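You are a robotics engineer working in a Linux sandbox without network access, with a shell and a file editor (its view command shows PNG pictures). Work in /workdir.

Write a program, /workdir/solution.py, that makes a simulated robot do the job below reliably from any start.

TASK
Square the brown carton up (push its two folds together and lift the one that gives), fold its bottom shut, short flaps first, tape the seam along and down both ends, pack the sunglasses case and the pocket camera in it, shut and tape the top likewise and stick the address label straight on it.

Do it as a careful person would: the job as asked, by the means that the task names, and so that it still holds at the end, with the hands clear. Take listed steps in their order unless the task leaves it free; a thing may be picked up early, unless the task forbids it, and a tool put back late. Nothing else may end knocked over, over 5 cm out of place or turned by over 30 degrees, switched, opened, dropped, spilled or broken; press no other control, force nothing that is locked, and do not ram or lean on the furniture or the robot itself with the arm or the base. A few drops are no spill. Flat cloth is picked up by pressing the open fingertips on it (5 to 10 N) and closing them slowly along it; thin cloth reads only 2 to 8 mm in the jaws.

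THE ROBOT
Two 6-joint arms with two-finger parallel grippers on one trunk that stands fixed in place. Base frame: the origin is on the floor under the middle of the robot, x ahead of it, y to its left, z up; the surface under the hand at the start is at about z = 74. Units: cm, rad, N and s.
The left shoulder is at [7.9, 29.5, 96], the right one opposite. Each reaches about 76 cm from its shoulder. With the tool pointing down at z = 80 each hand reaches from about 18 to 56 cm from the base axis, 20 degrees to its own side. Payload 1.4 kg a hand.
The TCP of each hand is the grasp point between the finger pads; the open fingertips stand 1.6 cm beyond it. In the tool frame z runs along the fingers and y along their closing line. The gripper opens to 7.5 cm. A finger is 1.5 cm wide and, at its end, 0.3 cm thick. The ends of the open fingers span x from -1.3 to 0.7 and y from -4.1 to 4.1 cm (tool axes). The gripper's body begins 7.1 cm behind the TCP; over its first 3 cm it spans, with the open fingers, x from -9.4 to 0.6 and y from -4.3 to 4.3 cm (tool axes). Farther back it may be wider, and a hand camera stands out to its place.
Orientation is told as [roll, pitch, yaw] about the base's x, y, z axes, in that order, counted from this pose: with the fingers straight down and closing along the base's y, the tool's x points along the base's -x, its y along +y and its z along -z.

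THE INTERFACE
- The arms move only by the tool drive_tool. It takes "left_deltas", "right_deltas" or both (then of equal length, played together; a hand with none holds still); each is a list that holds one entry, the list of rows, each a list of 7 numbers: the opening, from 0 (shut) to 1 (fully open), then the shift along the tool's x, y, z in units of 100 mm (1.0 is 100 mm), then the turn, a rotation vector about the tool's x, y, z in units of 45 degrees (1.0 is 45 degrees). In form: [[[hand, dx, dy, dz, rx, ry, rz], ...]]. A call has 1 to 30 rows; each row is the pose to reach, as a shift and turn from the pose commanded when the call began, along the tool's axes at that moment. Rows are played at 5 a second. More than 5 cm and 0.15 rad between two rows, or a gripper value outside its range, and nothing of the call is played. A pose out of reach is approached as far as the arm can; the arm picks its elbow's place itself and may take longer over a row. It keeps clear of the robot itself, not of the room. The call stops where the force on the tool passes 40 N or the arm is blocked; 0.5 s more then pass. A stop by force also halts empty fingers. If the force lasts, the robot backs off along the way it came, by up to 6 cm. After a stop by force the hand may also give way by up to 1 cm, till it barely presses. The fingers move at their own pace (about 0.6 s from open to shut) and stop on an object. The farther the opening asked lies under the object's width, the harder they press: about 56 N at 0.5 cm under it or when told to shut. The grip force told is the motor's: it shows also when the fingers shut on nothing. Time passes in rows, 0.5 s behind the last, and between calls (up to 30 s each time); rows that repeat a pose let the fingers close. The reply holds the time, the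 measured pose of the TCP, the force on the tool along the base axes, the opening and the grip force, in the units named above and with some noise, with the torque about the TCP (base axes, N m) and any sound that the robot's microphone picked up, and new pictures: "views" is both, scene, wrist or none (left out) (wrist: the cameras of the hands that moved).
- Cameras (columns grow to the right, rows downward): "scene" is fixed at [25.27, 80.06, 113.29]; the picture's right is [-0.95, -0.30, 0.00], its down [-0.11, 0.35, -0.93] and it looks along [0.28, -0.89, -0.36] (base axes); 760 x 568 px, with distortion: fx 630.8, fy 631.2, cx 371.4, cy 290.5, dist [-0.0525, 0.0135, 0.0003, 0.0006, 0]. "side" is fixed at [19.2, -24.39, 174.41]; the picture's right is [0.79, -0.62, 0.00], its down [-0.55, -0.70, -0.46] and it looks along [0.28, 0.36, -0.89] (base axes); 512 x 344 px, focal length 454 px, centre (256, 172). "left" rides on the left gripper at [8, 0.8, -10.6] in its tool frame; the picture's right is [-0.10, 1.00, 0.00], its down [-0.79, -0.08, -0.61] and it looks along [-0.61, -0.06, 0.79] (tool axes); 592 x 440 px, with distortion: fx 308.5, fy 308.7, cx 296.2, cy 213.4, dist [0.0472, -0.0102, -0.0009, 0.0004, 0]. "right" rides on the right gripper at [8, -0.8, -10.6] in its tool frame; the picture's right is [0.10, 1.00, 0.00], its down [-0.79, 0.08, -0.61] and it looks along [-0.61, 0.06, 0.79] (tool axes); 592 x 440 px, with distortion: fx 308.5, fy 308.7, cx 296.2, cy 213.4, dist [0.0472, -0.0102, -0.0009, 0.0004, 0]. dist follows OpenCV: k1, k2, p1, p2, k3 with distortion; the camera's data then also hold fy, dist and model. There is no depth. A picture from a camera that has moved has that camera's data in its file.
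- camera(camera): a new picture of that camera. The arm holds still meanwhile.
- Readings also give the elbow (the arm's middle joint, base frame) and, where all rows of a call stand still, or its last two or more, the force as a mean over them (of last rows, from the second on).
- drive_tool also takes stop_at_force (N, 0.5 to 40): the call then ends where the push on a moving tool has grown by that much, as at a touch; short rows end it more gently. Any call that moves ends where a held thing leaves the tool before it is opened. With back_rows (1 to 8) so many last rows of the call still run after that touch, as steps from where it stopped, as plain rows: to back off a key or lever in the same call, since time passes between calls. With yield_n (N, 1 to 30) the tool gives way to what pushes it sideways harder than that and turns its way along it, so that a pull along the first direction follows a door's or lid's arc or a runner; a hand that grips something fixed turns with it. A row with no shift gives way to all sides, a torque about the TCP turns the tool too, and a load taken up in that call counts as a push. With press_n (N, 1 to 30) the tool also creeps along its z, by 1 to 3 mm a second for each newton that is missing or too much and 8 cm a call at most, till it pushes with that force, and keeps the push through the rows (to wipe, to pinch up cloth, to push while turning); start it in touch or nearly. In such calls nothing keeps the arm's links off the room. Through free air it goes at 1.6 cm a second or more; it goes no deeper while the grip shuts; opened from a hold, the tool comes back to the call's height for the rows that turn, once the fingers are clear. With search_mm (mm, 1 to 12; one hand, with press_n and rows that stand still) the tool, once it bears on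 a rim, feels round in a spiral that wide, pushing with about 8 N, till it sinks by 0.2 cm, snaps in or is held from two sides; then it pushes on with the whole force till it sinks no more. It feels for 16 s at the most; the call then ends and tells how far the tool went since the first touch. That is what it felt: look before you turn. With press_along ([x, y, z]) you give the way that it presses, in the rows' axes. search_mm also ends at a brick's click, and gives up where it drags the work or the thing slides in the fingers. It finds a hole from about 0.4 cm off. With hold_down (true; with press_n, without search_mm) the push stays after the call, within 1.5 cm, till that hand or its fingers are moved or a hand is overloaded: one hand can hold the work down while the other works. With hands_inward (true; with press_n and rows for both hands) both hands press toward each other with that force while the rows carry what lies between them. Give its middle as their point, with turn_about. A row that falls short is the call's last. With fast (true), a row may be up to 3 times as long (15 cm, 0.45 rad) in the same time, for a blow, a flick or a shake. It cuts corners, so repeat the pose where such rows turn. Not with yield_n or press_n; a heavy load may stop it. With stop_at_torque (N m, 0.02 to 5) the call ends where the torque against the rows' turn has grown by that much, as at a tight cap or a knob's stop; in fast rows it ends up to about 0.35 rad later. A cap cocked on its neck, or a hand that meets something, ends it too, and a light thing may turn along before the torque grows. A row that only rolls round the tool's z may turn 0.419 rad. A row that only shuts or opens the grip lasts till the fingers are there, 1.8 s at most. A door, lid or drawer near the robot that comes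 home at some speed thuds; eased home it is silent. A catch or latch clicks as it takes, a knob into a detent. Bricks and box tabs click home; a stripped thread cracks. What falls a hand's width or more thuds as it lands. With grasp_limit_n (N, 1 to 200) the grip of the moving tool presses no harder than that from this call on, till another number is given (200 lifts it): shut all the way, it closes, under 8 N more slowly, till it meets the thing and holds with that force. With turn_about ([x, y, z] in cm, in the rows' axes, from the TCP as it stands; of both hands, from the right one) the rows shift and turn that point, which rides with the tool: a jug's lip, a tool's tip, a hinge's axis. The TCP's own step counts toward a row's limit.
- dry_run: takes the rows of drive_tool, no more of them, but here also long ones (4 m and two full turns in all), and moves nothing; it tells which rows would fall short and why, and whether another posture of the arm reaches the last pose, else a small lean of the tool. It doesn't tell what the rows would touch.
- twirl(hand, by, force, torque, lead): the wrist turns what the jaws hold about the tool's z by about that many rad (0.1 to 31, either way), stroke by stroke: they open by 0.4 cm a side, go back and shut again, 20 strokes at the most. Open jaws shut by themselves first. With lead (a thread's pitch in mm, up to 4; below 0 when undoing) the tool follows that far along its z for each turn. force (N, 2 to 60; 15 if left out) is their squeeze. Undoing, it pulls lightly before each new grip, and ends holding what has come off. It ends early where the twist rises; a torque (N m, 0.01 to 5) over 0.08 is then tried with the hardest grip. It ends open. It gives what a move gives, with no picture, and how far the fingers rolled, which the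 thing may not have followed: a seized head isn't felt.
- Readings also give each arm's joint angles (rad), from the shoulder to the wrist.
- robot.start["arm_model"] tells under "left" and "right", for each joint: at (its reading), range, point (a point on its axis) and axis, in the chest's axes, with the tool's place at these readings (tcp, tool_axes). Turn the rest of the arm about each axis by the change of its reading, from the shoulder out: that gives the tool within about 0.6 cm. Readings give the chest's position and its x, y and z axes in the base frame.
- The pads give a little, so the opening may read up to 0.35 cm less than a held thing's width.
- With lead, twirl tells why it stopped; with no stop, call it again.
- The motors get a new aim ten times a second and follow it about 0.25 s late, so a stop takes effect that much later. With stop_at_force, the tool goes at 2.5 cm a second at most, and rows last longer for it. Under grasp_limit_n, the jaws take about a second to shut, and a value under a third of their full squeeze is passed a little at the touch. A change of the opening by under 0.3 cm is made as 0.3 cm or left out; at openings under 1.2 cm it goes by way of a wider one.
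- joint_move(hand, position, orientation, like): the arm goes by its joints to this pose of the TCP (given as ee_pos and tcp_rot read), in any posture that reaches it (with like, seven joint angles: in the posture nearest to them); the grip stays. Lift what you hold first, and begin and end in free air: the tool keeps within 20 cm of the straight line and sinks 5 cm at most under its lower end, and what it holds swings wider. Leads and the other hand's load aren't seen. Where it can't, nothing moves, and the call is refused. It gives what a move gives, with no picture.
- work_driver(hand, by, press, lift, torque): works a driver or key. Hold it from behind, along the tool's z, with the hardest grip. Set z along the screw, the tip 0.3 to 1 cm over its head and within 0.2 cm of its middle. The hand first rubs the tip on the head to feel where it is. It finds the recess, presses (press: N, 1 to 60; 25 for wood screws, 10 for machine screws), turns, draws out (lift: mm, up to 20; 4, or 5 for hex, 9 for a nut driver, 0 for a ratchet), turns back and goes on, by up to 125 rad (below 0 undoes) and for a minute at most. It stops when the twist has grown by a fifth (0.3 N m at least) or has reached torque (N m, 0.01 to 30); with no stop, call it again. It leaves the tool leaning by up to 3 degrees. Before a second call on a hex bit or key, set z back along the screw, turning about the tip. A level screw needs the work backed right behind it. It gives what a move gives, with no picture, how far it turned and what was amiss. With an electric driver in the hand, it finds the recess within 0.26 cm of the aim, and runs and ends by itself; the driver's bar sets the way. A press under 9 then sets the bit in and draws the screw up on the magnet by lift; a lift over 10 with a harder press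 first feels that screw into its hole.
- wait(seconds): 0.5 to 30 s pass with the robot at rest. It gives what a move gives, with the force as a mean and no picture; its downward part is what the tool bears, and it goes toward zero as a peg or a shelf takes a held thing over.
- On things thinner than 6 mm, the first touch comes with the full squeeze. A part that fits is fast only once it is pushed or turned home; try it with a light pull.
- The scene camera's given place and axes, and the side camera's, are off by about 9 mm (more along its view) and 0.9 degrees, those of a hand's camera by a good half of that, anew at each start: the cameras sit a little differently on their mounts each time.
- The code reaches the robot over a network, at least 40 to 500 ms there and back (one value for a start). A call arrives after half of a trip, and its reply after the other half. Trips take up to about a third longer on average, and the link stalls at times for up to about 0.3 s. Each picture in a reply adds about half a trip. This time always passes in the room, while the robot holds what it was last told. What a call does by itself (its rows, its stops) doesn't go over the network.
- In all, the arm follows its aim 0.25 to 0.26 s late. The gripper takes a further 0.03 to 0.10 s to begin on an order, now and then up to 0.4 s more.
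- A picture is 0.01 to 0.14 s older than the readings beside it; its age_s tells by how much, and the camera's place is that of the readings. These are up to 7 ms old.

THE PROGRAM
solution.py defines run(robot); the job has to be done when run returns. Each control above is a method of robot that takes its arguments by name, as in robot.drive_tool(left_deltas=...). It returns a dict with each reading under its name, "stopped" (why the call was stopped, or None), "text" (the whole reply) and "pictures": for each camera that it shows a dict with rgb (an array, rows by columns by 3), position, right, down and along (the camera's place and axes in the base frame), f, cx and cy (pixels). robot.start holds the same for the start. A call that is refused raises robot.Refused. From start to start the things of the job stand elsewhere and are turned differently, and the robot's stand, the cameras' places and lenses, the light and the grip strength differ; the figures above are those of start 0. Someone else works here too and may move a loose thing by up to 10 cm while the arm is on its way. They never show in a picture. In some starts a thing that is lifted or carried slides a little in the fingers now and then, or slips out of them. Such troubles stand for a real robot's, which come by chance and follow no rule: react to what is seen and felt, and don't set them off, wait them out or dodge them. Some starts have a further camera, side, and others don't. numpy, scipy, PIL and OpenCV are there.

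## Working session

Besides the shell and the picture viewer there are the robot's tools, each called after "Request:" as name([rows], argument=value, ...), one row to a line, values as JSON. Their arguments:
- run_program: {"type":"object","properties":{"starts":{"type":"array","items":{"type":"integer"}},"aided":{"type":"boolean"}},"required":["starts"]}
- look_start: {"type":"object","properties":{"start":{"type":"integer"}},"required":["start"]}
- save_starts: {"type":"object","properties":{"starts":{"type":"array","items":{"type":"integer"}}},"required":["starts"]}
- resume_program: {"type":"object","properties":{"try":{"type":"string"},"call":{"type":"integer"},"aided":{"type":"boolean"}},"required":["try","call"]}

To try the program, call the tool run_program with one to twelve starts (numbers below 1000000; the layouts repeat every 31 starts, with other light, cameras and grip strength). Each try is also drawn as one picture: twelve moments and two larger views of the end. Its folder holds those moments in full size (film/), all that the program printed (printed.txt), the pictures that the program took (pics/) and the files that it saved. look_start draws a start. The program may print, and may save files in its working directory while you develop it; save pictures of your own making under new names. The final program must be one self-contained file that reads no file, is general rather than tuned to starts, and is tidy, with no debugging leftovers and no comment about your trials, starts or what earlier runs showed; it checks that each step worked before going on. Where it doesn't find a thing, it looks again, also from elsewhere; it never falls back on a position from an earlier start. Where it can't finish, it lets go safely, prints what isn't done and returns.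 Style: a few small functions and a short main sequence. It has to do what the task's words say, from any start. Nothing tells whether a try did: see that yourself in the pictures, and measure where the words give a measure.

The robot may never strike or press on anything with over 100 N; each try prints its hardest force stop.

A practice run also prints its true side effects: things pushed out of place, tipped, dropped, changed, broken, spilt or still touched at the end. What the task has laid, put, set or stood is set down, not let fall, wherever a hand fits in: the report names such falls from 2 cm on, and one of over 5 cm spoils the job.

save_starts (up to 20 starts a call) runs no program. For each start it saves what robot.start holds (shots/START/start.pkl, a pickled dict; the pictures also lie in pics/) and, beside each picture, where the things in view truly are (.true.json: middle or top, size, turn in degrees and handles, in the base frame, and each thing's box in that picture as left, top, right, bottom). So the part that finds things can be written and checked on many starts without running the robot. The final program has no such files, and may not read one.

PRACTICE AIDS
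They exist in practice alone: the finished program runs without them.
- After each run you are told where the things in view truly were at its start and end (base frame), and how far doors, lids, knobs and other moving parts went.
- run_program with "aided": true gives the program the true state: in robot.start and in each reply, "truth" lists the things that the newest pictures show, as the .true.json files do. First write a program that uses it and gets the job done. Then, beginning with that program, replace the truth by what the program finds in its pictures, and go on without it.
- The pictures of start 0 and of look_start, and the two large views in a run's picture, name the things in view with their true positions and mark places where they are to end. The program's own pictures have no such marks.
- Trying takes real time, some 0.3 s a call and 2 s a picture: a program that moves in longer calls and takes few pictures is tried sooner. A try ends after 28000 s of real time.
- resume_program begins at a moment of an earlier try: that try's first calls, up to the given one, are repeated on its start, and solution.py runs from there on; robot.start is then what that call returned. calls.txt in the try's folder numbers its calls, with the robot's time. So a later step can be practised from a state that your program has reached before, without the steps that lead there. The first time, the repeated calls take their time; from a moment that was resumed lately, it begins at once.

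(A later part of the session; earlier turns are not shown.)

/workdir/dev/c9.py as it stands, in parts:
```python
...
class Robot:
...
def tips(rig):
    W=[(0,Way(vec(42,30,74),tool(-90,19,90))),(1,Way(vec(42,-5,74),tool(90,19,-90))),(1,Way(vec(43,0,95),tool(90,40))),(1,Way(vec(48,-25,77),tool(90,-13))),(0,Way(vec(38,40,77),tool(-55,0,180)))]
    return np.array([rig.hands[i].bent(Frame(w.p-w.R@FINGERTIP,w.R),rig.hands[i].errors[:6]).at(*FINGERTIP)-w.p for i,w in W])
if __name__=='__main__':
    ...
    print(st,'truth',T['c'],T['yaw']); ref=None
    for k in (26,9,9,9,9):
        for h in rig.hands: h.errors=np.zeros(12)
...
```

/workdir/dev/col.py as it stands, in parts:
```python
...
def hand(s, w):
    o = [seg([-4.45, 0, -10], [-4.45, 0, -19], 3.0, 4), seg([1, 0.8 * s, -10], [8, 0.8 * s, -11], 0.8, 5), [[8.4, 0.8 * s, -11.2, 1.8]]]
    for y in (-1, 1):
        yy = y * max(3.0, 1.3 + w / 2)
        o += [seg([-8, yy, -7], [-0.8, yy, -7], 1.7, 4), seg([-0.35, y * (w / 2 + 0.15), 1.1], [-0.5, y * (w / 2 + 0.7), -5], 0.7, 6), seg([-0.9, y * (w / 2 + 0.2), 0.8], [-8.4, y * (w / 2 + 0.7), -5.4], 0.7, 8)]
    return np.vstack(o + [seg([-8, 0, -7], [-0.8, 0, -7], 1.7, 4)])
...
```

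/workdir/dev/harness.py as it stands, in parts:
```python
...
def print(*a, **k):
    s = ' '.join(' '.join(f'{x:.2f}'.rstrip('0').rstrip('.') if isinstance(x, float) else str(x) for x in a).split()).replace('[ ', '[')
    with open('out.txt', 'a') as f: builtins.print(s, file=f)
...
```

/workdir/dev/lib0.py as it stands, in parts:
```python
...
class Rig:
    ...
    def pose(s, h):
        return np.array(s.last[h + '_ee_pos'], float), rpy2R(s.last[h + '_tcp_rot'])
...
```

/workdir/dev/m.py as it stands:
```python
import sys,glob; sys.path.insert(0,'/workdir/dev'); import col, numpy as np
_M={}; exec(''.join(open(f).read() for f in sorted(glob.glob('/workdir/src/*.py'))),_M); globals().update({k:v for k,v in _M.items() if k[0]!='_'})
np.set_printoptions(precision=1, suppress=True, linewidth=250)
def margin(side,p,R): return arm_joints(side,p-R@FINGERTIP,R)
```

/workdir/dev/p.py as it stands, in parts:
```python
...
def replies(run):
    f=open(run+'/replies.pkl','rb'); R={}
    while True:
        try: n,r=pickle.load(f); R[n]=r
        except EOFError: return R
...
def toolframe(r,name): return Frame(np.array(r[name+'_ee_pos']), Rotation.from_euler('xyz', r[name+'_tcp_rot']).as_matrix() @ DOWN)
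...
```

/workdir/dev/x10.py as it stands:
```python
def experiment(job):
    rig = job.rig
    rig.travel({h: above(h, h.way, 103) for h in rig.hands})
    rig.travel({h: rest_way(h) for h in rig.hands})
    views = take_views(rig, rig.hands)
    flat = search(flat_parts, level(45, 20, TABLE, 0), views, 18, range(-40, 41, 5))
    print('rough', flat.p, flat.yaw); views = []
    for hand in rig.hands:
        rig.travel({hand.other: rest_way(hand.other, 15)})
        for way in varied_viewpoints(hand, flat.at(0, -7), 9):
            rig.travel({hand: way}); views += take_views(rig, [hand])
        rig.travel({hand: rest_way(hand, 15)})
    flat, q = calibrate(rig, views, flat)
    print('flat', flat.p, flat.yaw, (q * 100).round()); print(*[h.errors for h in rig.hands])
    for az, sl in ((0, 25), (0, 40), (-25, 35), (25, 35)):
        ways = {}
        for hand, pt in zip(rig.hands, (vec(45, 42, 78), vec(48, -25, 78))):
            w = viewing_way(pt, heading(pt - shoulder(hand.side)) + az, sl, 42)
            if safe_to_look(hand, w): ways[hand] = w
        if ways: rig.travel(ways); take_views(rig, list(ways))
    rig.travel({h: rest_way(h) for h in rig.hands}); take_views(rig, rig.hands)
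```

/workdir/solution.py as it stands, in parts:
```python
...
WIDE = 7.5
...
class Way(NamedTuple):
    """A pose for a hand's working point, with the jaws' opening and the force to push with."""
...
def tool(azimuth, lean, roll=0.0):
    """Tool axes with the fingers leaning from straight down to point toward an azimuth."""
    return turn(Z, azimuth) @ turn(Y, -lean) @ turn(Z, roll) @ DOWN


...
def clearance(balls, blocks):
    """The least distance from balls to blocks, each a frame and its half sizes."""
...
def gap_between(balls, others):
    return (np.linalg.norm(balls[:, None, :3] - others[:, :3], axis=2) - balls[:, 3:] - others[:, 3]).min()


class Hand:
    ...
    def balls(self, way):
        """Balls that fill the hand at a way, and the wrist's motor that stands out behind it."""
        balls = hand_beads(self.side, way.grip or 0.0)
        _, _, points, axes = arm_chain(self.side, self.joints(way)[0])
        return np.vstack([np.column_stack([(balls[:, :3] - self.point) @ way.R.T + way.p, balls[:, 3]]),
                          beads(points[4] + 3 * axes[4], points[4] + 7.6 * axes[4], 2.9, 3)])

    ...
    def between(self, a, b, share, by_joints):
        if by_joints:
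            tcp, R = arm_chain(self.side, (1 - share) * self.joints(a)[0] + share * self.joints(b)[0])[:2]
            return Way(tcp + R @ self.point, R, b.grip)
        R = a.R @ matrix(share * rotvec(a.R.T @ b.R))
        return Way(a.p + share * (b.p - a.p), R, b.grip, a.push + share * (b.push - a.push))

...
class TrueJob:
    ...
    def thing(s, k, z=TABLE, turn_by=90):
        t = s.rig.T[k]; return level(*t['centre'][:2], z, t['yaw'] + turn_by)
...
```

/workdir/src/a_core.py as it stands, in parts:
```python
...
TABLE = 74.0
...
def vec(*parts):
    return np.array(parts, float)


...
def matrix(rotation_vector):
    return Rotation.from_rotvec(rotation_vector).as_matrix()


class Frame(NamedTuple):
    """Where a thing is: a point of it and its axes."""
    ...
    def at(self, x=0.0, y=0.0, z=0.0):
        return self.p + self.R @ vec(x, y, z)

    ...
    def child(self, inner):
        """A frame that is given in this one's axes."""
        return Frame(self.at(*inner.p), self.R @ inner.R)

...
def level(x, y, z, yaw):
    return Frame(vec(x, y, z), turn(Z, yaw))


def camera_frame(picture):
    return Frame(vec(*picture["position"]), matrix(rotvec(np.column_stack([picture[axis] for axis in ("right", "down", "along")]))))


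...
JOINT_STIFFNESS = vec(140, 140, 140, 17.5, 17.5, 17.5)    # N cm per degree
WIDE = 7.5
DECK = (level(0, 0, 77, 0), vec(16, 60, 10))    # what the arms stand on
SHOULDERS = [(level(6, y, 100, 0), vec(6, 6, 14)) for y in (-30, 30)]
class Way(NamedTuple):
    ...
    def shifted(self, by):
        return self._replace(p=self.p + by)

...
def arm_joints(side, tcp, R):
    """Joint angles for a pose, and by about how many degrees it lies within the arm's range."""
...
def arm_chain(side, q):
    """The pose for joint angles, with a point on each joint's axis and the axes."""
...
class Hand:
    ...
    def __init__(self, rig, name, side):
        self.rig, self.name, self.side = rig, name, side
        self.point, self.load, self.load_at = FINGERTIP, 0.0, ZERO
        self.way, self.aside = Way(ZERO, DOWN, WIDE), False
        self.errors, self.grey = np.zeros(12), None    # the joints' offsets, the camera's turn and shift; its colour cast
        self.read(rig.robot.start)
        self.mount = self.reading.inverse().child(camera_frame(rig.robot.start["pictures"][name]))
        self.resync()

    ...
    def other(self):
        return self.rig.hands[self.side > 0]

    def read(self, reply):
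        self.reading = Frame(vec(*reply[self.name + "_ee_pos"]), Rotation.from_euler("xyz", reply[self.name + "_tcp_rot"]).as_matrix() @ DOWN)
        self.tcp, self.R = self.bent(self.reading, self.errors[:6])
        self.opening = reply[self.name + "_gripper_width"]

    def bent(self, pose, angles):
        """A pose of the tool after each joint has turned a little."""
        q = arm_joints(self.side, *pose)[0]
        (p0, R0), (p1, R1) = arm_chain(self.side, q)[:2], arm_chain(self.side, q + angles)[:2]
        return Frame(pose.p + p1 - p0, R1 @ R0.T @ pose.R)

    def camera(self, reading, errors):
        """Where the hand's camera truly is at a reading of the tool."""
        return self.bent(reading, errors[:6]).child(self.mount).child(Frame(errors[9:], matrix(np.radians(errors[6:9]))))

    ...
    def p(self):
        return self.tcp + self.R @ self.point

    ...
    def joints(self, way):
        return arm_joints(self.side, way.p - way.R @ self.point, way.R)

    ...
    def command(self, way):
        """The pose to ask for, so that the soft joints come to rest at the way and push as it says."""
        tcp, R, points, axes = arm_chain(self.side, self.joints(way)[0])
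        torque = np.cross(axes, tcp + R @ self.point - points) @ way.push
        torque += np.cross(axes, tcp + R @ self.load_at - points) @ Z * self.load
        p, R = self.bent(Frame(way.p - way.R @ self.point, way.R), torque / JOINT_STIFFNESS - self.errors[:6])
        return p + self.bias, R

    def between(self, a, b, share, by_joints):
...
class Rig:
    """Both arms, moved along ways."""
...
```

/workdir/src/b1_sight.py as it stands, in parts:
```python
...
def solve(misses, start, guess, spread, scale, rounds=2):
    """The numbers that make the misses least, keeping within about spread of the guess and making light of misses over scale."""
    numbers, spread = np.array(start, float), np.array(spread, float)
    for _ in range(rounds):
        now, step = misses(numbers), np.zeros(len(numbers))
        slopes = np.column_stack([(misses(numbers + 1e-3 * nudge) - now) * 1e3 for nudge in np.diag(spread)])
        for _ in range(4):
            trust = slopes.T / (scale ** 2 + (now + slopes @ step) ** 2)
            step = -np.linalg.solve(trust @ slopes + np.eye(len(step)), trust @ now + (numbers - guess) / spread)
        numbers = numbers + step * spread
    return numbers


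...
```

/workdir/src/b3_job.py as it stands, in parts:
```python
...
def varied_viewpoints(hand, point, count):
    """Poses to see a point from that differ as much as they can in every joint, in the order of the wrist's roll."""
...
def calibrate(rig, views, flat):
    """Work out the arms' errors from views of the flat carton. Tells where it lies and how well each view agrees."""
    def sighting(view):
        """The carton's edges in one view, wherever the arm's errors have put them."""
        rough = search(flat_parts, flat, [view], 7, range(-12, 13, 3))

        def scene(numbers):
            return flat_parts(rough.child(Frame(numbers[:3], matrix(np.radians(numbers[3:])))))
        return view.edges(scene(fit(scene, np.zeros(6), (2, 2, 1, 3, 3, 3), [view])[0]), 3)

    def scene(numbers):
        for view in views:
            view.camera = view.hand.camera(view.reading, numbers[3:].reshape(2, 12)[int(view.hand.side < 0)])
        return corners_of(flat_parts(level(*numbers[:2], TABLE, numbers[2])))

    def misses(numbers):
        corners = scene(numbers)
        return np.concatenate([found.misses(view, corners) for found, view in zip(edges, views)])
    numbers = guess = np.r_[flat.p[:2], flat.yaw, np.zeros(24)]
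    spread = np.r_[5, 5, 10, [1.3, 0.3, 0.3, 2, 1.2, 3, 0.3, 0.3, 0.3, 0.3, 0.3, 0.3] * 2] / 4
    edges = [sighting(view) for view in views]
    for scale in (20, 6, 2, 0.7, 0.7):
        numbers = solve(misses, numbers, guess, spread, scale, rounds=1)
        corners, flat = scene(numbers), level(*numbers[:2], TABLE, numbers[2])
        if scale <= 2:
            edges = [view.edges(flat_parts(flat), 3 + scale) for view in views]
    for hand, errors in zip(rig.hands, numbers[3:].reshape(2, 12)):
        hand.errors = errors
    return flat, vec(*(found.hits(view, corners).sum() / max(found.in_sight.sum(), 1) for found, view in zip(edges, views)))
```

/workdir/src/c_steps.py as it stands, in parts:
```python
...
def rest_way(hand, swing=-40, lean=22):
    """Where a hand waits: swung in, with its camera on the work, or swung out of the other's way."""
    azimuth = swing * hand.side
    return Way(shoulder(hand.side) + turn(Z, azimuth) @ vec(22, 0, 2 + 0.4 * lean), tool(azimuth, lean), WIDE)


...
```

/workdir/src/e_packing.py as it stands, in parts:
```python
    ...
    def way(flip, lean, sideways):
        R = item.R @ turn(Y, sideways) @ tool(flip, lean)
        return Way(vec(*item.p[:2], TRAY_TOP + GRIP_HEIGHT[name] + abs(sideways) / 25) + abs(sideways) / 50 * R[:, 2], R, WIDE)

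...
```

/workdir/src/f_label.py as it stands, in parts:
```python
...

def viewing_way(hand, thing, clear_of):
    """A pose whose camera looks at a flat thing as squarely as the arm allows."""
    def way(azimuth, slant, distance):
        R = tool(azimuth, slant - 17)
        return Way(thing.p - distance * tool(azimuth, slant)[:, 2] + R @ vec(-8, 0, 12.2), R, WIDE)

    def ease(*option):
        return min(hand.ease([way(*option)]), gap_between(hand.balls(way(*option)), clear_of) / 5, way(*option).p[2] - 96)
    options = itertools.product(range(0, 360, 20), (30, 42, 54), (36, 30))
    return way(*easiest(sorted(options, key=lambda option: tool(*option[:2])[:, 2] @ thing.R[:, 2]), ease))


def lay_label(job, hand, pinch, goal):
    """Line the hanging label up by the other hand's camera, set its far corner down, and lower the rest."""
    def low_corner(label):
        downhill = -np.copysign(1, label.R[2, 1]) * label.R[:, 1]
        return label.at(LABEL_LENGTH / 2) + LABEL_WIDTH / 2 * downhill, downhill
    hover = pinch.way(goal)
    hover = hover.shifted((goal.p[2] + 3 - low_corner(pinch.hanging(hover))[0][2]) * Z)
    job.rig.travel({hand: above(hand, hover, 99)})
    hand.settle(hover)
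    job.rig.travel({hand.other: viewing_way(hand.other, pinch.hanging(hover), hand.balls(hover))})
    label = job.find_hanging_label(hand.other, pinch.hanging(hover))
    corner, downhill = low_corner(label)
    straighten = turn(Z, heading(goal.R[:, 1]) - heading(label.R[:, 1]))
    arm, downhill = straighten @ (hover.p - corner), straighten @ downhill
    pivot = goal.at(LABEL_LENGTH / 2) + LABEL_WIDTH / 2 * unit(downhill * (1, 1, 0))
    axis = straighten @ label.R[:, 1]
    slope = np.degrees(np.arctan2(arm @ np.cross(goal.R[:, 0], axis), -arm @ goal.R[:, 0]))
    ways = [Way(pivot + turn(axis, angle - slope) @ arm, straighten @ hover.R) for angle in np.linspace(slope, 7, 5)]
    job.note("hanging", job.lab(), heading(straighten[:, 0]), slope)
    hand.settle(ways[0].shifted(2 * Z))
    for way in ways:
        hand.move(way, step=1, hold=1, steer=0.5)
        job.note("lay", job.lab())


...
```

```bash
cd /workdir; python3 - <<'E'
s=open('src/a_core.py').read()
s=s.replace("self.errors, self.grey = np.zeros(12), None    # the joints' offsets, the camera's turn and shift; its colour cast",
 "self.errors = np.zeros(len(ERROR_SPREAD))\n        self.grey = None    # the table as the hand's camera shows it")
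s=s.replace("WIDE = 7.5\n","ERROR_SPREAD = vec(0.6, 0.4, 0.5, 2, 1.2, 3, *[0.6] * 3, *[0.35] * 6)    # joint offsets, the arm's shift, the camera's shift and turn\nWIDE = 7.5\n")
s=s.replace("self.tcp, self.R = self.bent(self.reading, self.errors[:6])","self.tcp, self.R = self.bent(self.reading, self.errors[:6], self.errors[6:9])")
s=s.replace('''    def bent(self, pose, angles):
        """A pose of the tool after each joint has turned a little."""''','''    def bent(self, pose, angles, shift):
        """A pose of the tool after each joint has turned a little and the whole arm has shifted."""''')
s=s.replace("return Frame(pose.p + p1 - p0, R1 @ R0.T @ pose.R)","return Frame(pose.p + p1 - p0 + shift, R1 @ R0.T @ pose.R)")
s=s.replace("return self.bent(reading, errors[:6]).child(self.mount).child(Frame(errors[9:], matrix(np.radians(errors[6:9]))))","return self.bent(reading, errors[:6], errors[6:9]).child(self.mount).child(nudge(errors[9:]))")
s=s.replace('''        p, R = self.bent(Frame(way.p - way.R @ self.point, way.R), torque / JOINT_STIFFNESS - self.errors[:6])
        return p + self.bias, R
''','''        return self.bent(Frame(way.p - way.R @ self.point, way.R), torque / JOINT_STIFFNESS - self.errors[:6], self.bias - self.errors[6:9])
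''')
s=s.replace('''def camera_frame(''','''def nudge(numbers):
    """A frame from a shift and a rotation vector."""
    return Frame(numbers[:3], matrix(np.radians(numbers[3:])))


def camera_frame(''')
open('src/a_core.py','w').write(s)
s=open('src/b3_job.py').read()
s=s.replace("rough.child(Frame(numbers[:3], matrix(np.radians(numbers[3:]))))","rough.child(nudge(numbers))").replace("reshape(2, 12)","reshape(2, -1)")
s=s.replace('''    numbers = guess = np.r_[flat.p[:2], flat.yaw, np.zeros(24)]
    spread = np.r_[5, 5, 10, [1.3, 0.3, 0.3, 2, 1.2, 3, 0.3, 0.3, 0.3, 0.3, 0.3, 0.3] * 2] / 4
''','''    spread = np.r_[10, 10, 20, ERROR_SPREAD, ERROR_SPREAD] / 4    # edge points share their errors, so they count for less
    numbers = guess = np.r_[flat.p[:2], flat.yaw, np.zeros(len(spread) - 3)]
''')
open('src/b3_job.py','w').write(s)
s=open('src/b1_sight.py').read()
s=s.replace("1e-3 * nudge) - now) * 1e3 for nudge in","1e-3 * change) - now) * 1e3 for change in")
open('src/b1_sight.py','w').write(s)
E
cd dev; sed -i 's/rig.hands\[i\].errors\[:6\])/rig.hands[i].errors[:6],rig.hands[i].errors[6:9])/; s/np.zeros(12)/np.zeros(15)/; s/for k in (26,9,9,9,9)/for k in (26,9,9,9)/' c9.py; python3 c9.py
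python3 - <<'E'
from c9 import *
import time
for st in (0,8,22,29):
    rig=Rig(Robot(st)); T=col.scene(st); flat=level(*T['c'][:2],TABLE,T['yaw'])
    for h in rig.hands:
        h.other.way=rest_way(h.other,15); t=time.time(); W=varied_viewpoints(h,flat.at(0,-7),9); Q=np.array([h.joints(w)[0] for w in W]); print(st,h.name,f'{time.time()-t:.1f}s',Q.min(0).round(),Q.max(0).round())
E
```

```text
15 truth [42.8  9.9  0. ] -3.0
26 8s [42.96 10.03] -3.0 q 0.48 tip dev [0. 0. 0. 0. 0.] [ 0.65  0.41  0.33 -1.26 -0.35  0.39 -0.41  0.06  0.5  -0.35  0.15  0.58 -0.04  0.3   0.33] [-1.09  0.37  0.17  1.31  1.15 -3.41  0.41 -0.06  0.16  0.2   0.33  0.09 -0.41 -0.18 -0.14] [-0.25  0.36  0.1   0.   -0.54  0.09 -0.04 -0.79 -0.23 -0.62 -0.75 -0.22 -0.29  0.42  0.21]
9 3s [42.94 10.09] -2.7 q 0.8 tip dev [0.17 0.06 0.09 0.12 0.27]
9 3s [42.91 10.13] -3.1 q 0.6 tip dev [0.12 0.13 0.17 0.14 0.11]
9 3s [43.   10.02] -2.9 q 0.67 tip dev [0.11 0.16 0.16 0.17 0.14]
26 truth [41. 21.  0.] -4.0
26 8s [41.35 21.22] -3.4 q 0.61 tip dev [0. 0. 0. 0. 0.] [ 1.37 -0.03  0.16  1.5  -1.65  3.82  1.05  0.18  0.01  0.36 -0.4   0.05 -0.37  0.61  0.3 ] [-0.28  0.38 -0.52 -3.2   0.89  1.85 -1.05 -0.19  0.   -0.32  0.1   0.82 -0.82 -0.11 -0.04] [ 0.42  0.16  0.41  0.37  0.4  -0.    0.38  0.6   0.54  0.52  0.33 -0.33  0.57  0.32  0.09]
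9 3s [41.24 21.19] -3.5 q 0.79 tip dev [0.06 0.08 0.07 0.06 0.04]
9 3s [41.27 21.19] -2.9 q 0.64 tip dev [0.11 0.06 0.07 0.08 0.09]
9 3s [41.17 21.05] -3.2 q 0.84 tip dev [0.3  0.16 0.19 0.18 0.18]Traceback (most recent call last):
  File "<stdin>", line 6, in <module>
  File "<string>", line 657, in varied_viewpoints
  File "<string>", line 657, in <genexpr>
TypeError: viewing_way() takes 3 positional arguments but 5 were given
```

```bash
cd /workdir; python3 - <<'E'
s=open('src/f_label.py').read()
s=s.replace('def viewing_way(hand, thing, clear_of)','def facing_way(hand, thing, clear_of)').replace('viewing_way(hand.other','facing_way(hand.other')
s=s.replace('''    def way(azimuth, slant, distance):
        R = tool(azimuth, slant - 17)
        return Way(thing.p - distance * tool(azimuth, slant)[:, 2] + R @ vec(-8, 0, 12.2), R, WIDE)

''','''    way = functools.partial(viewing_way, thing.p)

''')
open('src/f_label.py','w').write(s)
E
cd dev; python3 - <<'E'
from c9 import *
import time
for st in (0,8,22,29):
    rig=Rig(Robot(st)); T=col.scene(st); flat=level(*T['c'][:2],TABLE,T['yaw'])
    for h in rig.hands:
        h.other.way=rest_way(h.other,15); t=time.time(); W=varied_viewpoints(h,flat.at(0,-7),9); Q=np.array([h.joints(w)[0] for w in W]); print(st,h.name,f'{time.time()-t:.1f}s',Q.min(0).round(),Q.max(0).round())
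        worst=9
        for a,b in zip([rest_way(h)]+W,W+[rest_way(h,15)]):
            for s in np.linspace(0,1,9):
                B=h.balls(h.between(a,b,s,True)); worst=min(worst,(B[:,2]-B[:,3]).min()-88,clearance(B,SHOULDERS),gap_between(B,h.other.balls(h.other.way)),62-B[:,0].max())
        print('   worst on the way',round(worst,1))
E
cd ..; dev/mk x10.py; python3 -c "import ast;ast.parse(open('solution.py').read())"; grep -n "class TrueJob" -A8 solution.py | head -3
```

```text
0 left 0.1s [ -65.  -41.   62.   43.  -44. -106.] [ 40.  31. 132.  88.  40.  85.]
   worst on the way 0.5
0 right 0.1s [ 24.  -4.  45.  28. -37. -94.] [ 78.  41. 113.  79.  34. 109.]
   worst on the way 0.5
8 left 0.1s [ -57.  -32.   56.   53.  -44. -104.] [ 38.  36. 121.  92.  39.  95.]
   worst on the way 0.5
8 right 0.1s [  21.    2.   37.   27.  -32. -103.] [ 71.  42. 108.  82.  37.  90.]
   worst on the way 0.5
22 left 0.1s [ -87.  -31.   70.   59.  -32. -107.] [ 17.  18. 123.  93.  33.  94.]
   worst on the way 0.5
22 right 0.1s [ 12. -32.  54.  46. -44. -94.] [100.  37. 131.  87.  41. 104.]
   worst on the way 0.5
29 left 0.1s [ -91.  -26.   65.   50.  -44. -107.] [ 42.  24. 124.  92.  45.  96.]
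   worst on the way 0.5
29 right 0.1s [ 12. -20.  48.  32. -22. -97.] [ 70.  36. 126.  87.  45.  94.]
   worst on the way 0.5
1454:class TrueJob:
1455-    note = note
1456-    def __init__(s, robot):
```

Request:
run_program(starts=[0,8,10,14,22,29], aided=true)

```text
start 0: the program ran to its end; ended at 101 s after 79 calls; force stops 0; side effects: none; picture: runs/060_start0/film.png
truly, at the start (base frame, cm): brown carton middle [47.4, 25.4, 74.2], turned -90.0 degrees; sunglasses case middle [64.2, -14.2, 77.1], turned 96.0 degrees; brown carton inside top [42.9, 25.4, 81.3], turned -90.0 degrees; pocket camera middle [72.4, -13.2, 76.9], turned 96.0 degrees; address label middle [52.5, -15.5, 82.7], turned 96.0 degrees; brown carton front bottom flap middle [38.7, 25.4, 74.2], turned to 0.0 degrees (shut 90.0, open 0.0); brown carton left bottom flap middle [39.1, 28.5, 74.8], turned to 0.0 degrees (shut 90.0, open 0.0); brown carton back bottom flap middle [38.7, 11.5, 75.1], turned to 0.0 degrees (shut 90.0, open 0.0); brown carton left wall middle [47.4, 28.4, 74.8], turned to 2.0 degrees (shut 90.0, open 0.0); brown carton back wall middle [47.4, 11.4, 75.1], turned to 178.0 degrees (shut 90.0, open 0.0); brown carton left top flap middle [55.6, 28.4, 74.8], turned to 0.0 degrees (shut 90.0, open 0.0); brown carton front top flap middle [56.0, 25.4, 74.2], turned to 0.0 degrees (shut 90.0, open 0.0); brown carton back top flap middle [56.0, 11.4, 75.1], turned to 0.0 degrees (shut 90.0, open 0.0); brown carton right top flap middle [55.6, 8.4, 74.4], turned to -0.0 degrees (shut 90.0, open 0.0); blue tape gun middle [51.2, 46.6, 78.1], turned 6.0 degrees; tape gun board middle [51.9, 46.6, 74.6], turned -84.0 degrees
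truly, at the end (base frame, cm): brown carton middle [47.4, 25.4, 74.2], turned -90.0 degrees; sunglasses case middle [64.2, -14.2, 77.1], turned 96.0 degrees; brown carton inside top [42.9, 25.4, 81.3], turned -90.0 degrees; pocket camera middle [72.4, -13.2, 76.9], turned 96.0 degrees; address label middle [52.5, -15.5, 82.7], turned 96.0 degrees; brown carton back bottom flap middle [38.7, 11.5, 75.1], turned to 0.0 degrees (shut 90.0, open 0.0); brown carton right bottom flap middle [39.1, 8.4, 74.4], turned to -0.0 degrees (shut 90.0, open 0.0); brown carton front bottom flap middle [38.7, 25.4, 74.2], turned to 0.0 degrees (shut 90.0, open 0.0); brown carton left bottom flap middle [39.1, 28.5, 74.8], turned to 0.0 degrees (shut 90.0, open 0.0); label feeder middle [49.9, -15.8, 78.9], turned 96.0 degrees; brown carton back wall middle [47.4, 11.4, 75.1], turned to 178.0 degrees (shut 90.0, open 0.0); brown carton right wall middle [47.3, 8.4, 74.4], turned to 2.0 degrees (shut 90.0, open 0.0); brown carton left wall middle [47.4, 28.4, 74.8], turned to 2.0 degrees (shut 90.0, open 0.0)
truly, parts that move: brown carton front bottom flap turns from 90 (shut) to 0 (open) degrees: 0 at the start, 0 to 0 on the way, 0 at the end; brown carton left bottom flap turns from 90 (shut) to 0 (open) degrees: 0 at the start, 0 to 0 on the way, 0 at the end; brown carton back bottom flap turns from 90 (shut) to 0 (open) degrees: 0 at the start, 0 to 0 on the way, 0 at the end; brown carton left wall turns from 90 (shut) to 0 (open) degrees: 2 at the start, 2 to 2 on the way, 2 at the end; brown carton back wall turns from 90 (shut) to 0 (open) degrees: 178 at the start, 178 to 178 on the way, 178 at the end; brown carton left top flap turns from 90 (shut) to 0 (open) degrees: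 0 at the start, 0 to 0 on the way, 0 at the end; brown carton front top flap turns from 90 (shut) to 0 (open) degrees: 0 at the start, 0 to 0 on the way, 0 at the end; brown carton back top flap turns from 90 (shut) to 0 (open) degrees: 0 at the start, 0 to 0 on the way, 0 at the end

start 8: the program ran to its end; ended at 104 s after 79 calls; force stops 0; side effects: none; picture: runs/060_start8/film.png
truly, at the start (base frame, cm): brown carton middle [53.0, 26.6, 74.2], turned -109.0 degrees; sunglasses case middle [49.9, -12.2, 77.1], turned -88.0 degrees; brown carton inside top [48.8, 28.0, 81.3], turned -109.0 degrees; pocket camera middle [41.6, -12.4, 76.9], turned -88.0 degrees; address label middle [61.7, -11.8, 82.7], turned -88.0 degrees; brown carton back bottom flap middle [40.3, 16.1, 75.1], turned to 0.0 degrees (shut 90.0, open 0.0); brown carton front bottom flap middle [44.8, 29.3, 74.2], turned to 0.0 degrees (shut 90.0, open 0.0); brown carton right bottom flap middle [39.8, 13.1, 74.4], turned to -0.0 degrees (shut 90.0, open 0.0); brown carton left bottom flap middle [46.2, 32.1, 74.8], turned to 0.0 degrees (shut 90.0, open 0.0); brown carton back wall middle [48.5, 13.3, 75.1], turned to 178.0 degrees (shut 90.0, open 0.0); brown carton left wall middle [54.0, 29.4, 74.8], turned to 2.0 degrees (shut 90.0, open 0.0); brown carton back top flap middle [56.7, 10.5, 75.1], turned to 0.0 degrees (shut 90.0, open 0.0); brown carton right top flap middle [55.4, 7.8, 74.4], turned to -0.0 degrees (shut 90.0, open 0.0); brown carton front top flap middle [61.2, 23.8, 74.2], turned to 0.0 degrees (shut 90.0, open 0.0); brown carton left top flap middle [61.8, 26.8, 74.8], turned to 0.0 degrees (shut 90.0, open 0.0); blue tape gun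 middle [54.1, 47.2, 78.1], turned -1.0 degrees
truly, at the end (base frame, cm): brown carton middle [53.0, 26.6, 74.2], turned -109.0 degrees; sunglasses case middle [49.9, -12.2, 77.1], turned -88.0 degrees; brown carton inside top [48.8, 28.0, 81.3], turned -109.0 degrees; pocket camera middle [41.6, -12.4, 76.9], turned -88.0 degrees; address label middle [61.7, -11.8, 82.7], turned -88.0 degrees; brown carton back bottom flap middle [40.3, 16.1, 75.1], turned to 0.0 degrees (shut 90.0, open 0.0); brown carton right bottom flap middle [39.8, 13.1, 74.4], turned to -0.0 degrees (shut 90.0, open 0.0); brown carton back wall middle [48.5, 13.3, 75.1], turned to 178.0 degrees (shut 90.0, open 0.0); brown carton right wall middle [47.6, 10.4, 74.4], turned to 2.0 degrees (shut 90.0, open 0.0); brown carton front bottom flap middle [44.8, 29.3, 74.2], turned to 0.0 degrees (shut 90.0, open 0.0); brown carton left bottom flap middle [46.2, 32.1, 74.8], turned to 0.0 degrees (shut 90.0, open 0.0)
truly, parts that move: brown carton back bottom flap turns from 90 (shut) to 0 (open) degrees: 0 at the start, 0 to 0 on the way, 0 at the end; brown carton front bottom flap turns from 90 (shut) to 0 (open) degrees: 0 at the start, 0 to 0 on the way, 0 at the end; brown carton right bottom flap turns from 90 (shut) to 0 (open) degrees: -0 at the start, -0 to -0 on the way, -0 at the end; brown carton left bottom flap turns from 90 (shut) to 0 (open) degrees: 0 at the start, 0 to 0 on the way, 0 at the end; brown carton back wall turns from 90 (shut) to 0 (open) degrees: 178 at the start, 178 to 178 on the way, 178 at the end; brown carton left wall turns from 90 (shut) to 0 (open) degrees: 2 at the start, 2 to 2 on the way, 2 at the end; brown carton back top flap turns from 90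 (shut) to 0 (open) degrees: 0 at the start, 0 to 0 on the way, 0 at the end; brown carton right top flap turns from 90 (shut) to 0 (open) degrees: -0 at the start, -0 to -0 on the way, -0 at the end

start 10: the program ran to its end; ended at 105 s after 79 calls; force stops 0; side effects: none; picture: runs/060_start10/film.png
truly, at the start (base frame, cm): brown carton middle [53.3, 24.8, 74.2], turned -79.0 degrees; sunglasses case middle [56.9, -15.1, 77.1], turned -179.0 degrees; brown carton inside top [48.9, 24.0, 81.3], turned -79.0 degrees; pocket camera middle [56.8, -6.8, 76.9], turned -179.0 degrees; address label middle [57.1, -26.9, 82.7], turned -179.0 degrees; brown carton front bottom flap middle [44.8, 23.2, 74.2], turned to 0.0 degrees (shut 90.0, open 0.0); brown carton left bottom flap middle [44.6, 26.3, 74.8], turned to 0.0 degrees (shut 90.0, open 0.0); brown carton back bottom flap middle [47.4, 9.5, 75.1], turned to 0.0 degrees (shut 90.0, open 0.0); brown carton right bottom flap middle [48.3, 6.6, 74.4], turned to -0.0 degrees (shut 90.0, open 0.0); brown carton left wall middle [52.7, 27.8, 74.8], turned to 2.0 degrees (shut 90.0, open 0.0); brown carton back wall middle [55.8, 11.1, 75.1], turned to 178.0 degrees (shut 90.0, open 0.0); brown carton right wall middle [56.4, 8.1, 74.4], turned to 2.0 degrees (shut 90.0, open 0.0); brown carton left top flap middle [60.8, 29.3, 74.8], turned to 0.0 degrees (shut 90.0, open 0.0); brown carton front top flap middle [61.8, 26.4, 74.2], turned to 0.0 degrees (shut 90.0, open 0.0); label feeder middle [57.2, -29.5, 78.9], turned -179.0 degrees; brown carton back top flap middle [64.3, 12.7, 75.1], turned to 0.0 degrees (shut 90.0, open 0.0)
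truly, at the end (base frame, cm): brown carton middle [53.3, 24.8, 74.2], turned -79.0 degrees; sunglasses case middle [56.9, -15.1, 77.1], turned -179.0 degrees; brown carton inside top [48.9, 24.0, 81.3], turned -79.0 degrees; pocket camera middle [56.8, -6.8, 76.9], turned -179.0 degrees; address label middle [57.1, -26.9, 82.7], turned -179.0 degrees; brown carton left bottom flap middle [44.6, 26.3, 74.8], turned to 0.0 degrees (shut 90.0, open 0.0); brown carton front bottom flap middle [44.8, 23.2, 74.2], turned to 0.0 degrees (shut 90.0, open 0.0); brown carton back bottom flap middle [47.4, 9.5, 75.1], turned to 0.0 degrees (shut 90.0, open 0.0); brown carton right bottom flap middle [48.3, 6.6, 74.4], turned to -0.0 degrees (shut 90.0, open 0.0)
truly, parts that move: brown carton front bottom flap turns from 90 (shut) to 0 (open) degrees: 0 at the start, 0 to 0 on the way, 0 at the end; brown carton left bottom flap turns from 90 (shut) to 0 (open) degrees: 0 at the start, 0 to 0 on the way, 0 at the end; brown carton back bottom flap turns from 90 (shut) to 0 (open) degrees: 0 at the start, 0 to 0 on the way, 0 at the end; brown carton right bottom flap turns from 90 (shut) to 0 (open) degrees: -0 at the start, -0 to -0 on the way, -0 at the end; brown carton left wall turns from 90 (shut) to 0 (open) degrees: 2 at the start, 2 to 2 on the way, 2 at the end; brown carton back wall turns from 90 (shut) to 0 (open) degrees: 178 at the start, 178 to 178 on the way, 178 at the end; brown carton right wall turns from 90 (shut) to 0 (open) degrees: 2 at the start, 2 to 2 on the way, 2 at the end; brown carton left top flap turns from 90 (shut) to 0 (open) degrees: 0 at the start, 0 to 0 on the way, 0 at the end

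start 14: the program ran to its end; ended at 117 s after 79 calls; force stops 0; side effects: none; picture: runs/060_start14/film.png
truly, at the start (base frame, cm): brown carton middle [51.9, 15.9, 74.2], turned -91.0 degrees; sunglasses case middle [50.3, -18.1, 77.1], turned -93.0 degrees; brown carton inside top [47.4, 16.0, 81.3], turned -91.0 degrees; pocket camera middle [42.0, -17.7, 76.9], turned -93.0 degrees; address label middle [62.1, -18.6, 82.7], turned -93.0 degrees; brown carton front bottom flap middle [43.2, 16.0, 74.2], turned to 0.0 degrees (shut 90.0, open 0.0); brown carton left bottom flap middle [43.7, 19.0, 74.8], turned to 0.0 degrees (shut 90.0, open 0.0); brown carton back bottom flap middle [43.1, 2.0, 75.1], turned to 0.0 degrees (shut 90.0, open 0.0); brown carton right bottom flap middle [43.4, -1.0, 74.4], turned to -0.0 degrees (shut 90.0, open 0.0); brown carton left wall middle [51.9, 18.9, 74.8], turned to 2.0 degrees (shut 90.0, open 0.0); brown carton back wall middle [51.7, 1.9, 75.1], turned to 178.0 degrees (shut 90.0, open 0.0); brown carton right wall middle [51.7, -1.1, 74.4], turned to 2.0 degrees (shut 90.0, open 0.0); brown carton left top flap middle [60.2, 18.8, 74.8], turned to 0.0 degrees (shut 90.0, open 0.0); blue tape gun middle [48.8, 36.2, 78.1], turned -3.0 degrees; brown carton front top flap middle [60.5, 15.8, 74.2], turned to 0.0 degrees (shut 90.0, open 0.0); brown carton back top flap middle [60.3, 1.8, 75.1], turned to 0.0 degrees (shut 90.0, open 0.0)
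truly, at the end (base frame, cm): brown carton middle [51.9, 15.9, 74.2], turned -91.0 degrees; sunglasses case middle [50.3, -18.1, 77.1], turned -93.0 degrees; brown carton inside top [47.4, 16.0, 81.3], turned -91.0 degrees; pocket camera middle [42.0, -17.7, 76.9], turned -93.0 degrees; address label middle [62.1, -18.6, 82.7], turned -93.0 degrees; brown carton left bottom flap middle [43.7, 19.0, 74.8], turned to 0.0 degrees (shut 90.0, open 0.0); brown carton front bottom flap middle [43.2, 16.0, 74.2], turned to 0.0 degrees (shut 90.0, open 0.0); brown carton back bottom flap middle [43.1, 2.0, 75.1], turned to 0.0 degrees (shut 90.0, open 0.0); brown carton right bottom flap middle [43.4, -1.0, 74.4], turned to -0.0 degrees (shut 90.0, open 0.0); brown carton left wall middle [51.9, 18.9, 74.8], turned to 2.0 degrees (shut 90.0, open 0.0)
truly, parts that move: brown carton front bottom flap turns from 90 (shut) to 0 (open) degrees: 0 at the start, 0 to 0 on the way, 0 at the end; brown carton left bottom flap turns from 90 (shut) to 0 (open) degrees: 0 at the start, 0 to 0 on the way, 0 at the end; brown carton back bottom flap turns from 90 (shut) to 0 (open) degrees: 0 at the start, 0 to 0 on the way, 0 at the end; brown carton right bottom flap turns from 90 (shut) to 0 (open) degrees: -0 at the start, -0 to -0 on the way, -0 at the end; brown carton left wall turns from 90 (shut) to 0 (open) degrees: 2 at the start, 2 to 2 on the way, 2 at the end; brown carton back wall turns from 90 (shut) to 0 (open) degrees: 178 at the start, 178 to 178 on the way, 178 at the end; brown carton right wall turns from 90 (shut) to 0 (open) degrees: 2 at the start, 2 to 2 on the way, 2 at the end; brown carton left top flap turns from 90 (shut) to 0 (open) degrees: 0 at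 the start, 0 to 0 on the way, 0 at the end

start 22: the program ran to its end; ended at 25 s after 19 calls; force stops 0; side effects: none; picture: runs/060_start22/film.png
truly, at the start (base frame, cm): brown carton middle [37.5, 17.0, 74.2], turned -109.0 degrees; sunglasses case middle [41.8, -22.9, 77.1], turned 114.0 degrees; brown carton inside top [33.3, 18.4, 81.3], turned -109.0 degrees; pocket camera middle [49.4, -19.5, 76.9], turned 114.0 degrees; address label middle [31.0, -27.6, 82.7], turned 114.0 degrees; brown carton left bottom flap middle [30.6, 22.5, 74.8], turned to 0.0 degrees (shut 90.0, open 0.0); brown carton front bottom flap middle [29.3, 19.8, 74.2], turned to 0.0 degrees (shut 90.0, open 0.0); brown carton left wall middle [38.5, 19.9, 74.8], turned to 2.0 degrees (shut 90.0, open 0.0); brown carton back bottom flap middle [24.9, 6.5, 75.1], turned to 0.0 degrees (shut 90.0, open 0.0); brown carton back wall middle [33.0, 3.7, 75.1], turned to 178.0 degrees (shut 90.0, open 0.0); brown carton right bottom flap middle [24.3, 3.5, 74.4], turned to -0.0 degrees (shut 90.0, open 0.0); label feeder middle [28.6, -28.7, 78.9], turned 114.0 degrees; brown carton left top flap middle [46.3, 17.2, 74.8], turned to 0.0 degrees (shut 90.0, open 0.0); brown carton front top flap middle [45.7, 14.3, 74.2], turned to 0.0 degrees (shut 90.0, open 0.0); brown carton back top flap middle [41.2, 1.0, 75.1], turned to 0.0 degrees (shut 90.0, open 0.0); brown carton right top flap middle [39.9, -1.7, 74.4], turned to -0.0 degrees (shut 90.0, open 0.0)
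truly, at the end (base frame, cm): brown carton middle [37.5, 17.0, 74.2], turned -109.0 degrees; sunglasses case middle [41.8, -22.9, 77.1], turned 114.0 degrees; brown carton inside top [33.3, 18.4, 81.3], turned -109.0 degrees; pocket camera middle [49.4, -19.5, 76.9], turned 114.0 degrees; address label middle [31.0, -27.6, 82.7], turned 114.0 degrees; brown carton front bottom flap middle [29.3, 19.8, 74.2], turned to 0.0 degrees (shut 90.0, open 0.0); brown carton left bottom flap middle [30.6, 22.5, 74.8], turned to 0.0 degrees (shut 90.0, open 0.0); brown carton back bottom flap middle [24.9, 6.5, 75.1], turned to 0.0 degrees (shut 90.0, open 0.0); brown carton left wall middle [38.5, 19.9, 74.8], turned to 2.0 degrees (shut 90.0, open 0.0); brown carton right bottom flap middle [24.3, 3.5, 74.4], turned to -0.0 degrees (shut 90.0, open 0.0); brown carton back wall middle [33.0, 3.7, 75.1], turned to 178.0 degrees (shut 90.0, open 0.0); brown carton left top flap middle [46.3, 17.2, 74.8], turned to 0.0 degrees (shut 90.0, open 0.0); brown carton front top flap middle [45.7, 14.3, 74.2], turned to 0.0 degrees (shut 90.0, open 0.0); label feeder middle [28.6, -28.7, 78.9], turned 114.0 degrees; brown carton back top flap middle [41.2, 1.0, 75.1], turned to 0.0 degrees (shut 90.0, open 0.0); blue tape gun middle [37.7, 43.3, 78.1], turned -2.0 degrees
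truly, parts that move: brown carton left bottom flap turns from 90 (shut) to 0 (open) degrees: 0 at the start, 0 to 0 on the way, 0 at the end; brown carton front bottom flap turns from 90 (shut) to 0 (open) degrees: 0 at the start, 0 to 0 on the way, 0 at the end; brown carton left wall turns from 90 (shut) to 0 (open) degrees: 2 at the start, 2 to 2 on the way, 2 at the end; brown carton back bottom flap turns from 90 (shut) to 0 (open) degrees: 0 at the start, 0 to 0 on the way, 0 at the end; brown carton back wall turns from 90 (shut) to 0 (open) degrees: 178 at the start, 178 to 178 on the way, 178 at the end; brown carton right bottom flap turns from 90 (shut) to 0 (open) degrees: -0 at the start, -0 to -0 on the way, -0 at the end; brown carton left top flap turns from 90 (shut) to 0 (open) degrees: 0 at the start, 0 to 0 on the way, 0 at the end; brown carton front top flap turns from 90 (shut) to 0 (open) degrees: 0 at the start, 0 to 0 on the way, 0 at the end

start 29: the program ran to its end; ended at 110 s after 79 calls; force stops 0; side effects: none; picture: runs/060_start29/film.png
truly, at the start (base frame, cm): brown carton middle [38.1, 20.6, 74.2], turned -58.0 degrees; sunglasses case middle [37.4, -23.5, 77.1], turned -75.0 degrees; brown carton inside top [34.3, 18.3, 81.3], turned -58.0 degrees; pocket camera middle [29.4, -25.6, 76.9], turned -75.0 degrees; address label middle [48.8, -20.5, 82.7], turned -75.0 degrees; brown carton left bottom flap middle [29.5, 18.9, 74.8], turned to 0.0 degrees (shut 90.0, open 0.0); brown carton front bottom flap middle [30.7, 16.1, 74.2], turned to 0.0 degrees (shut 90.0, open 0.0); lost property board middle [41.8, -22.4, 74.6], turned -75.0 degrees; brown carton back bottom flap middle [38.1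, 4.2, 75.1], turned to 0.0 degrees (shut 90.0, open 0.0); brown carton right bottom flap middle [40.0, 1.8, 74.4], turned to -0.0 degrees (shut 90.0, open 0.0); brown carton left wall middle [36.5, 23.2, 74.8], turned to 2.0 degrees (shut 90.0, open 0.0); label feeder middle [51.4, -19.9, 78.9], turned -75.0 degrees; brown carton back wall middle [45.4, 8.7, 75.1], turned to 178.0 degrees (shut 90.0, open 0.0); brown carton right wall middle [47.0, 6.1, 74.4], turned to 2.0 degrees (shut 90.0, open 0.0); brown carton left top flap middle [43.5, 27.5, 74.8], turned to 0.0 degrees (shut 90.0, open 0.0); brown carton front top flap middle [45.4, 25.1, 74.2], turned to 0.0 degrees (shut 90.0, open 0.0)
truly, at the end (base frame, cm): sunglasses case middle [37.4, -23.5, 77.1], turned -75.0 degrees; brown carton inside top [34.3, 18.3, 81.3], turned -58.0 degrees; pocket camera middle [29.4, -25.6, 76.9], turned -75.0 degrees; address label middle [48.8, -20.5, 82.7], turned -75.0 degrees; brown carton left bottom flap middle [29.5, 18.9, 74.8], turned to 0.0 degrees (shut 90.0, open 0.0); brown carton front bottom flap middle [30.7, 16.1, 74.2], turned to 0.0 degrees (shut 90.0, open 0.0); brown carton left wall middle [36.5, 23.2, 74.8], turned to 2.0 degrees (shut 90.0, open 0.0); brown carton back bottom flap middle [38.1, 4.2, 75.1], turned to 0.0 degrees (shut 90.0, open 0.0); lost property board middle [41.8, -22.4, 74.6], turned -75.0 degrees; brown carton right bottom flap middle [40.0, 1.8, 74.4], turned to -0.0 degrees (shut 90.0, open 0.0); brown carton left top flap middle [43.5, 27.5, 74.8], turned to 0.0 degrees (shut 90.0, open 0.0); brown carton back wall middle [45.4, 8.7, 75.1], turned to 178.0 degrees (shut 90.0, open 0.0); label feeder middle [51.4,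 -19.9, 78.9], turned -75.0 degrees; brown carton front top flap middle [45.4, 25.1, 74.2], turned to 0.0 degrees (shut 90.0, open 0.0); brown carton right wall middle [47.0, 6.1, 74.4], turned to 2.0 degrees (shut 90.0, open 0.0); brown carton back top flap middle [52.8, 13.2, 75.1], turned to 0.0 degrees (shut 90.0, open 0.0)
truly, parts that move: brown carton left bottom flap turns from 90 (shut) to 0 (open) degrees: 0 at the start, 0 to 0 on the way, 0 at the end; brown carton front bottom flap turns from 90 (shut) to 0 (open) degrees: 0 at the start, 0 to 0 on the way, 0 at the end; brown carton back bottom flap turns from 90 (shut) to 0 (open) degrees: 0 at the start, 0 to 0 on the way, 0 at the end; brown carton right bottom flap turns from 90 (shut) to 0 (open) degrees: -0 at the start, -0 to -0 on the way, -0 at the end; brown carton left wall turns from 90 (shut) to 0 (open) degrees: 2 at the start, 2 to 2 on the way, 2 at the end; brown carton back wall turns from 90 (shut) to 0 (open) degrees: 178 at the start, 178 to 178 on the way, 178 at the end; brown carton right wall turns from 90 (shut) to 0 (open) degrees: 2 at the start, 2 to 2 on the way, 2 at the end; brown carton left top flap turns from 90 (shut) to 0 (open) degrees: 0 at the start, 0 to 0 on the way, 0 at the end
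```

```bash
cd /workdir; for s in 0 8 10 14 22 29; do echo == $s; cut -c1-420 runs/060_start$s/out.txt; done
```

```text
== 0
rough [46. 28. 74.] 5
flat [47.3 25.6 74. ] 0.25 [98. 91. 100. 102. 102. 94. 109. 95. 85. 93. 102. 103. 86. 100. 99. 102. 99. 98.]
[-0.2 -0.2 0.4 -0.5 1.3 2.7 -0.2 0.1 0.2 -0.3 0.1 -0.6 -0.3 -0.1 -0. ] [-0. 0.1 0.3 1. -0.2 -3. 0.2 -0.1 -0.1 -0.1 -0.5 0.4 0. 0. 0.1]
== 8
rough [46. 25. 74.] -15
flat [54.3 27.1 74. ] -18.26 [98. 95. 90. 98. 101. 86. 97. 100. 85. 103. 105. 92. 96. 94. 100. 96. 102. 84.]
[0.2 -0.2 0.1 -2.7 2.1 -2.9 -0.1 -0.5 0.2 0.1 -0.5 -0.6 -0.2 0.2 0.1] [-0.3 0.4 0.4 -2.9 -0.8 -0.9 0. 0.5 0.3 0.5 0.3 -0.3 -0.3 0.1 -0. ]
== 10
rough [55. 31. 74.] 10
flat [53. 24.3 74. ] 10.32 [90. 99. 99. 96. 99. 98. 86. 100. 103. 100. 95. 95. 103. 94. 92. 102. 102. 98.]
[0.3 -0.1 0.1 1.6 -1.2 0.1 0.3 -0.1 0.3 0.3 -0.1 -0.1 -0.5 0.1 0. ] [0.1 0.2 0.3 1.6 -3.7 0.1 -0.3 0.2 -0.1 0.4 -0.7 -0.8 0.2 0.2 0.1]
== 14
rough [52. 15. 74.] 0
flat [51.6 15.9 74. ] -0.91 [108. 122. 68. 68. 102. 94. 98. 99. 108. 109. 99. 102. 102. 98. 98. 104. 92. 93.]
[0.1 -0. 0.2 1. 1.1 -0.3 -0. -0.3 0.2 0.1 0.2 0.8 -0.3 0.1 0.1] [-0.1 0. 0.3 1.5 -1.2 2.8 0. 0.3 0.2 0.1 0. 0.7 -0.6 0.1 -0. ]
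== 22
rough [35. 16. 74.] -20
[19] STOP None ["left hand out of reach, approached as far as the arm can: row 4 (row 4: the arm would meet the robot's body; short by 1.7 cm and 0.122 rad)"]
Traceback (most recent call last): File "solution.py", line 1523, in run try: experiment(job) ~~~~~~~~~~^^^^^ File "solution.py", line 1538, in experiment rig.travel({hand: way}); views += take_views(rig, [hand]) ~~~~~~~~~~^^^^^^^^^^^^^ File "solution.py", line 384, in travel raise Trouble("an arm was stopped on its way") <run_path>.Trouble: an arm was stopped on its way
== 29
rough [41. 26. 74.] 30
flat [37.9 20.1 74. ] 31.15 [76. 100. 102. 101. 95. 103. 101. 97. 85. 100. 106. 89. 102. 101. 100. 109. 97. 103.]
[0.1 0. -0.1 -0.5 -2. -2.6 -0.4 -0.1 0. -0.2 -0.3 -0.9 0. -0.1 0. ] [-0.5 0.2 0.4 3.5 -2.3 2.3 0.4 0.1 -0.5 0. -0.2 0.5 -0.2 -0.3 -0.3]
```

```bash
cd /workdir/dev; python3 - <<'E'
from c9 import *
R=replies('/workdir/runs/060_start22'); r=R[19]; t=toolframe(r,'left'); q=arm_joints(1,t.p,t.R)[0]; _,_,P,A=arm_chain(1,q)
print(q.round(),'tcp',t.p,'cam',t.at(8.4,.8,-11.2),'elbow',P[2],'j4',P[3],'wrist',P[4], 'motor',P[4]+7.6*A[4]); print(r['right_ee_pos'])
rig=Rig(Robot(22)); h=rig.left; h.other.way=rest_way(h.other,15)
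for w in varied_viewpoints(h,level(35,16,74,-20).at(0,-7),9): print(h.joints(w)[0].round(),w.p, (w.p+w.R@vec(8.4,.8,-12.8)).round(), round(clearance(h.balls(w),SHOULDERS),1))
t=toolframe(R[16],'left'); print(arm_joints(1,t.p,t.R)[0].round())
E
```

```text
[-31. -32. 128.  60.  -6. -11.] tcp [21.9 19.4 92.1] cam [13.6 28.6 98.7] elbow [ -4.2  36.2 118.4] j4 [ 17.2  23.2 115.7] wrist [ 19.8  21.6 109. ] motor [ 25.7  18.  112.1]
[26.82, -35.67, 108.3]
[ -12.  -33.  105.   88.  -16. -107.] [ 27.   24.7 101.9] [ 29.  36. 112.] 2.9
[ -37.   14.   75.   91.   -3. -103.] [35.4 11.8 96.1] [ 43.  17. 108.] 18.1
[-63. -31. 104.  89.  18. -87.] [ 23.6  16.9 104.1] [ 25.  23. 118.] 3.4
[-10. -30. 127.  60. -25. -45.] [25.5 21.7 91.3] [19. 34. 97.] 5.4
[-61. -34. 129.  59.  21.  37.] [19.2 14.3 91.3] [ 6. 20. 97.] 2.4
[ -8. -28. 102.  90. -21.  78.] [ 23.7  17.  104.1] [ 17.  15. 118.] 4.5
[-75.   5.  98.  80.  33.  96.] [19.2  4.6 91.3] [ 6.  1. 97.] 14.3
[-58. -36. 107.  87.  12.  97.] [ 16.6  12.3 101.9] [  5.  10. 112.] 2.1
[-38.  14.  75.  91.   3.  98.] [30.8  6.2 96.1] [ 26.  -1. 108.] 18.7
[-10. -30. 127.  60. -24. -45.]
```

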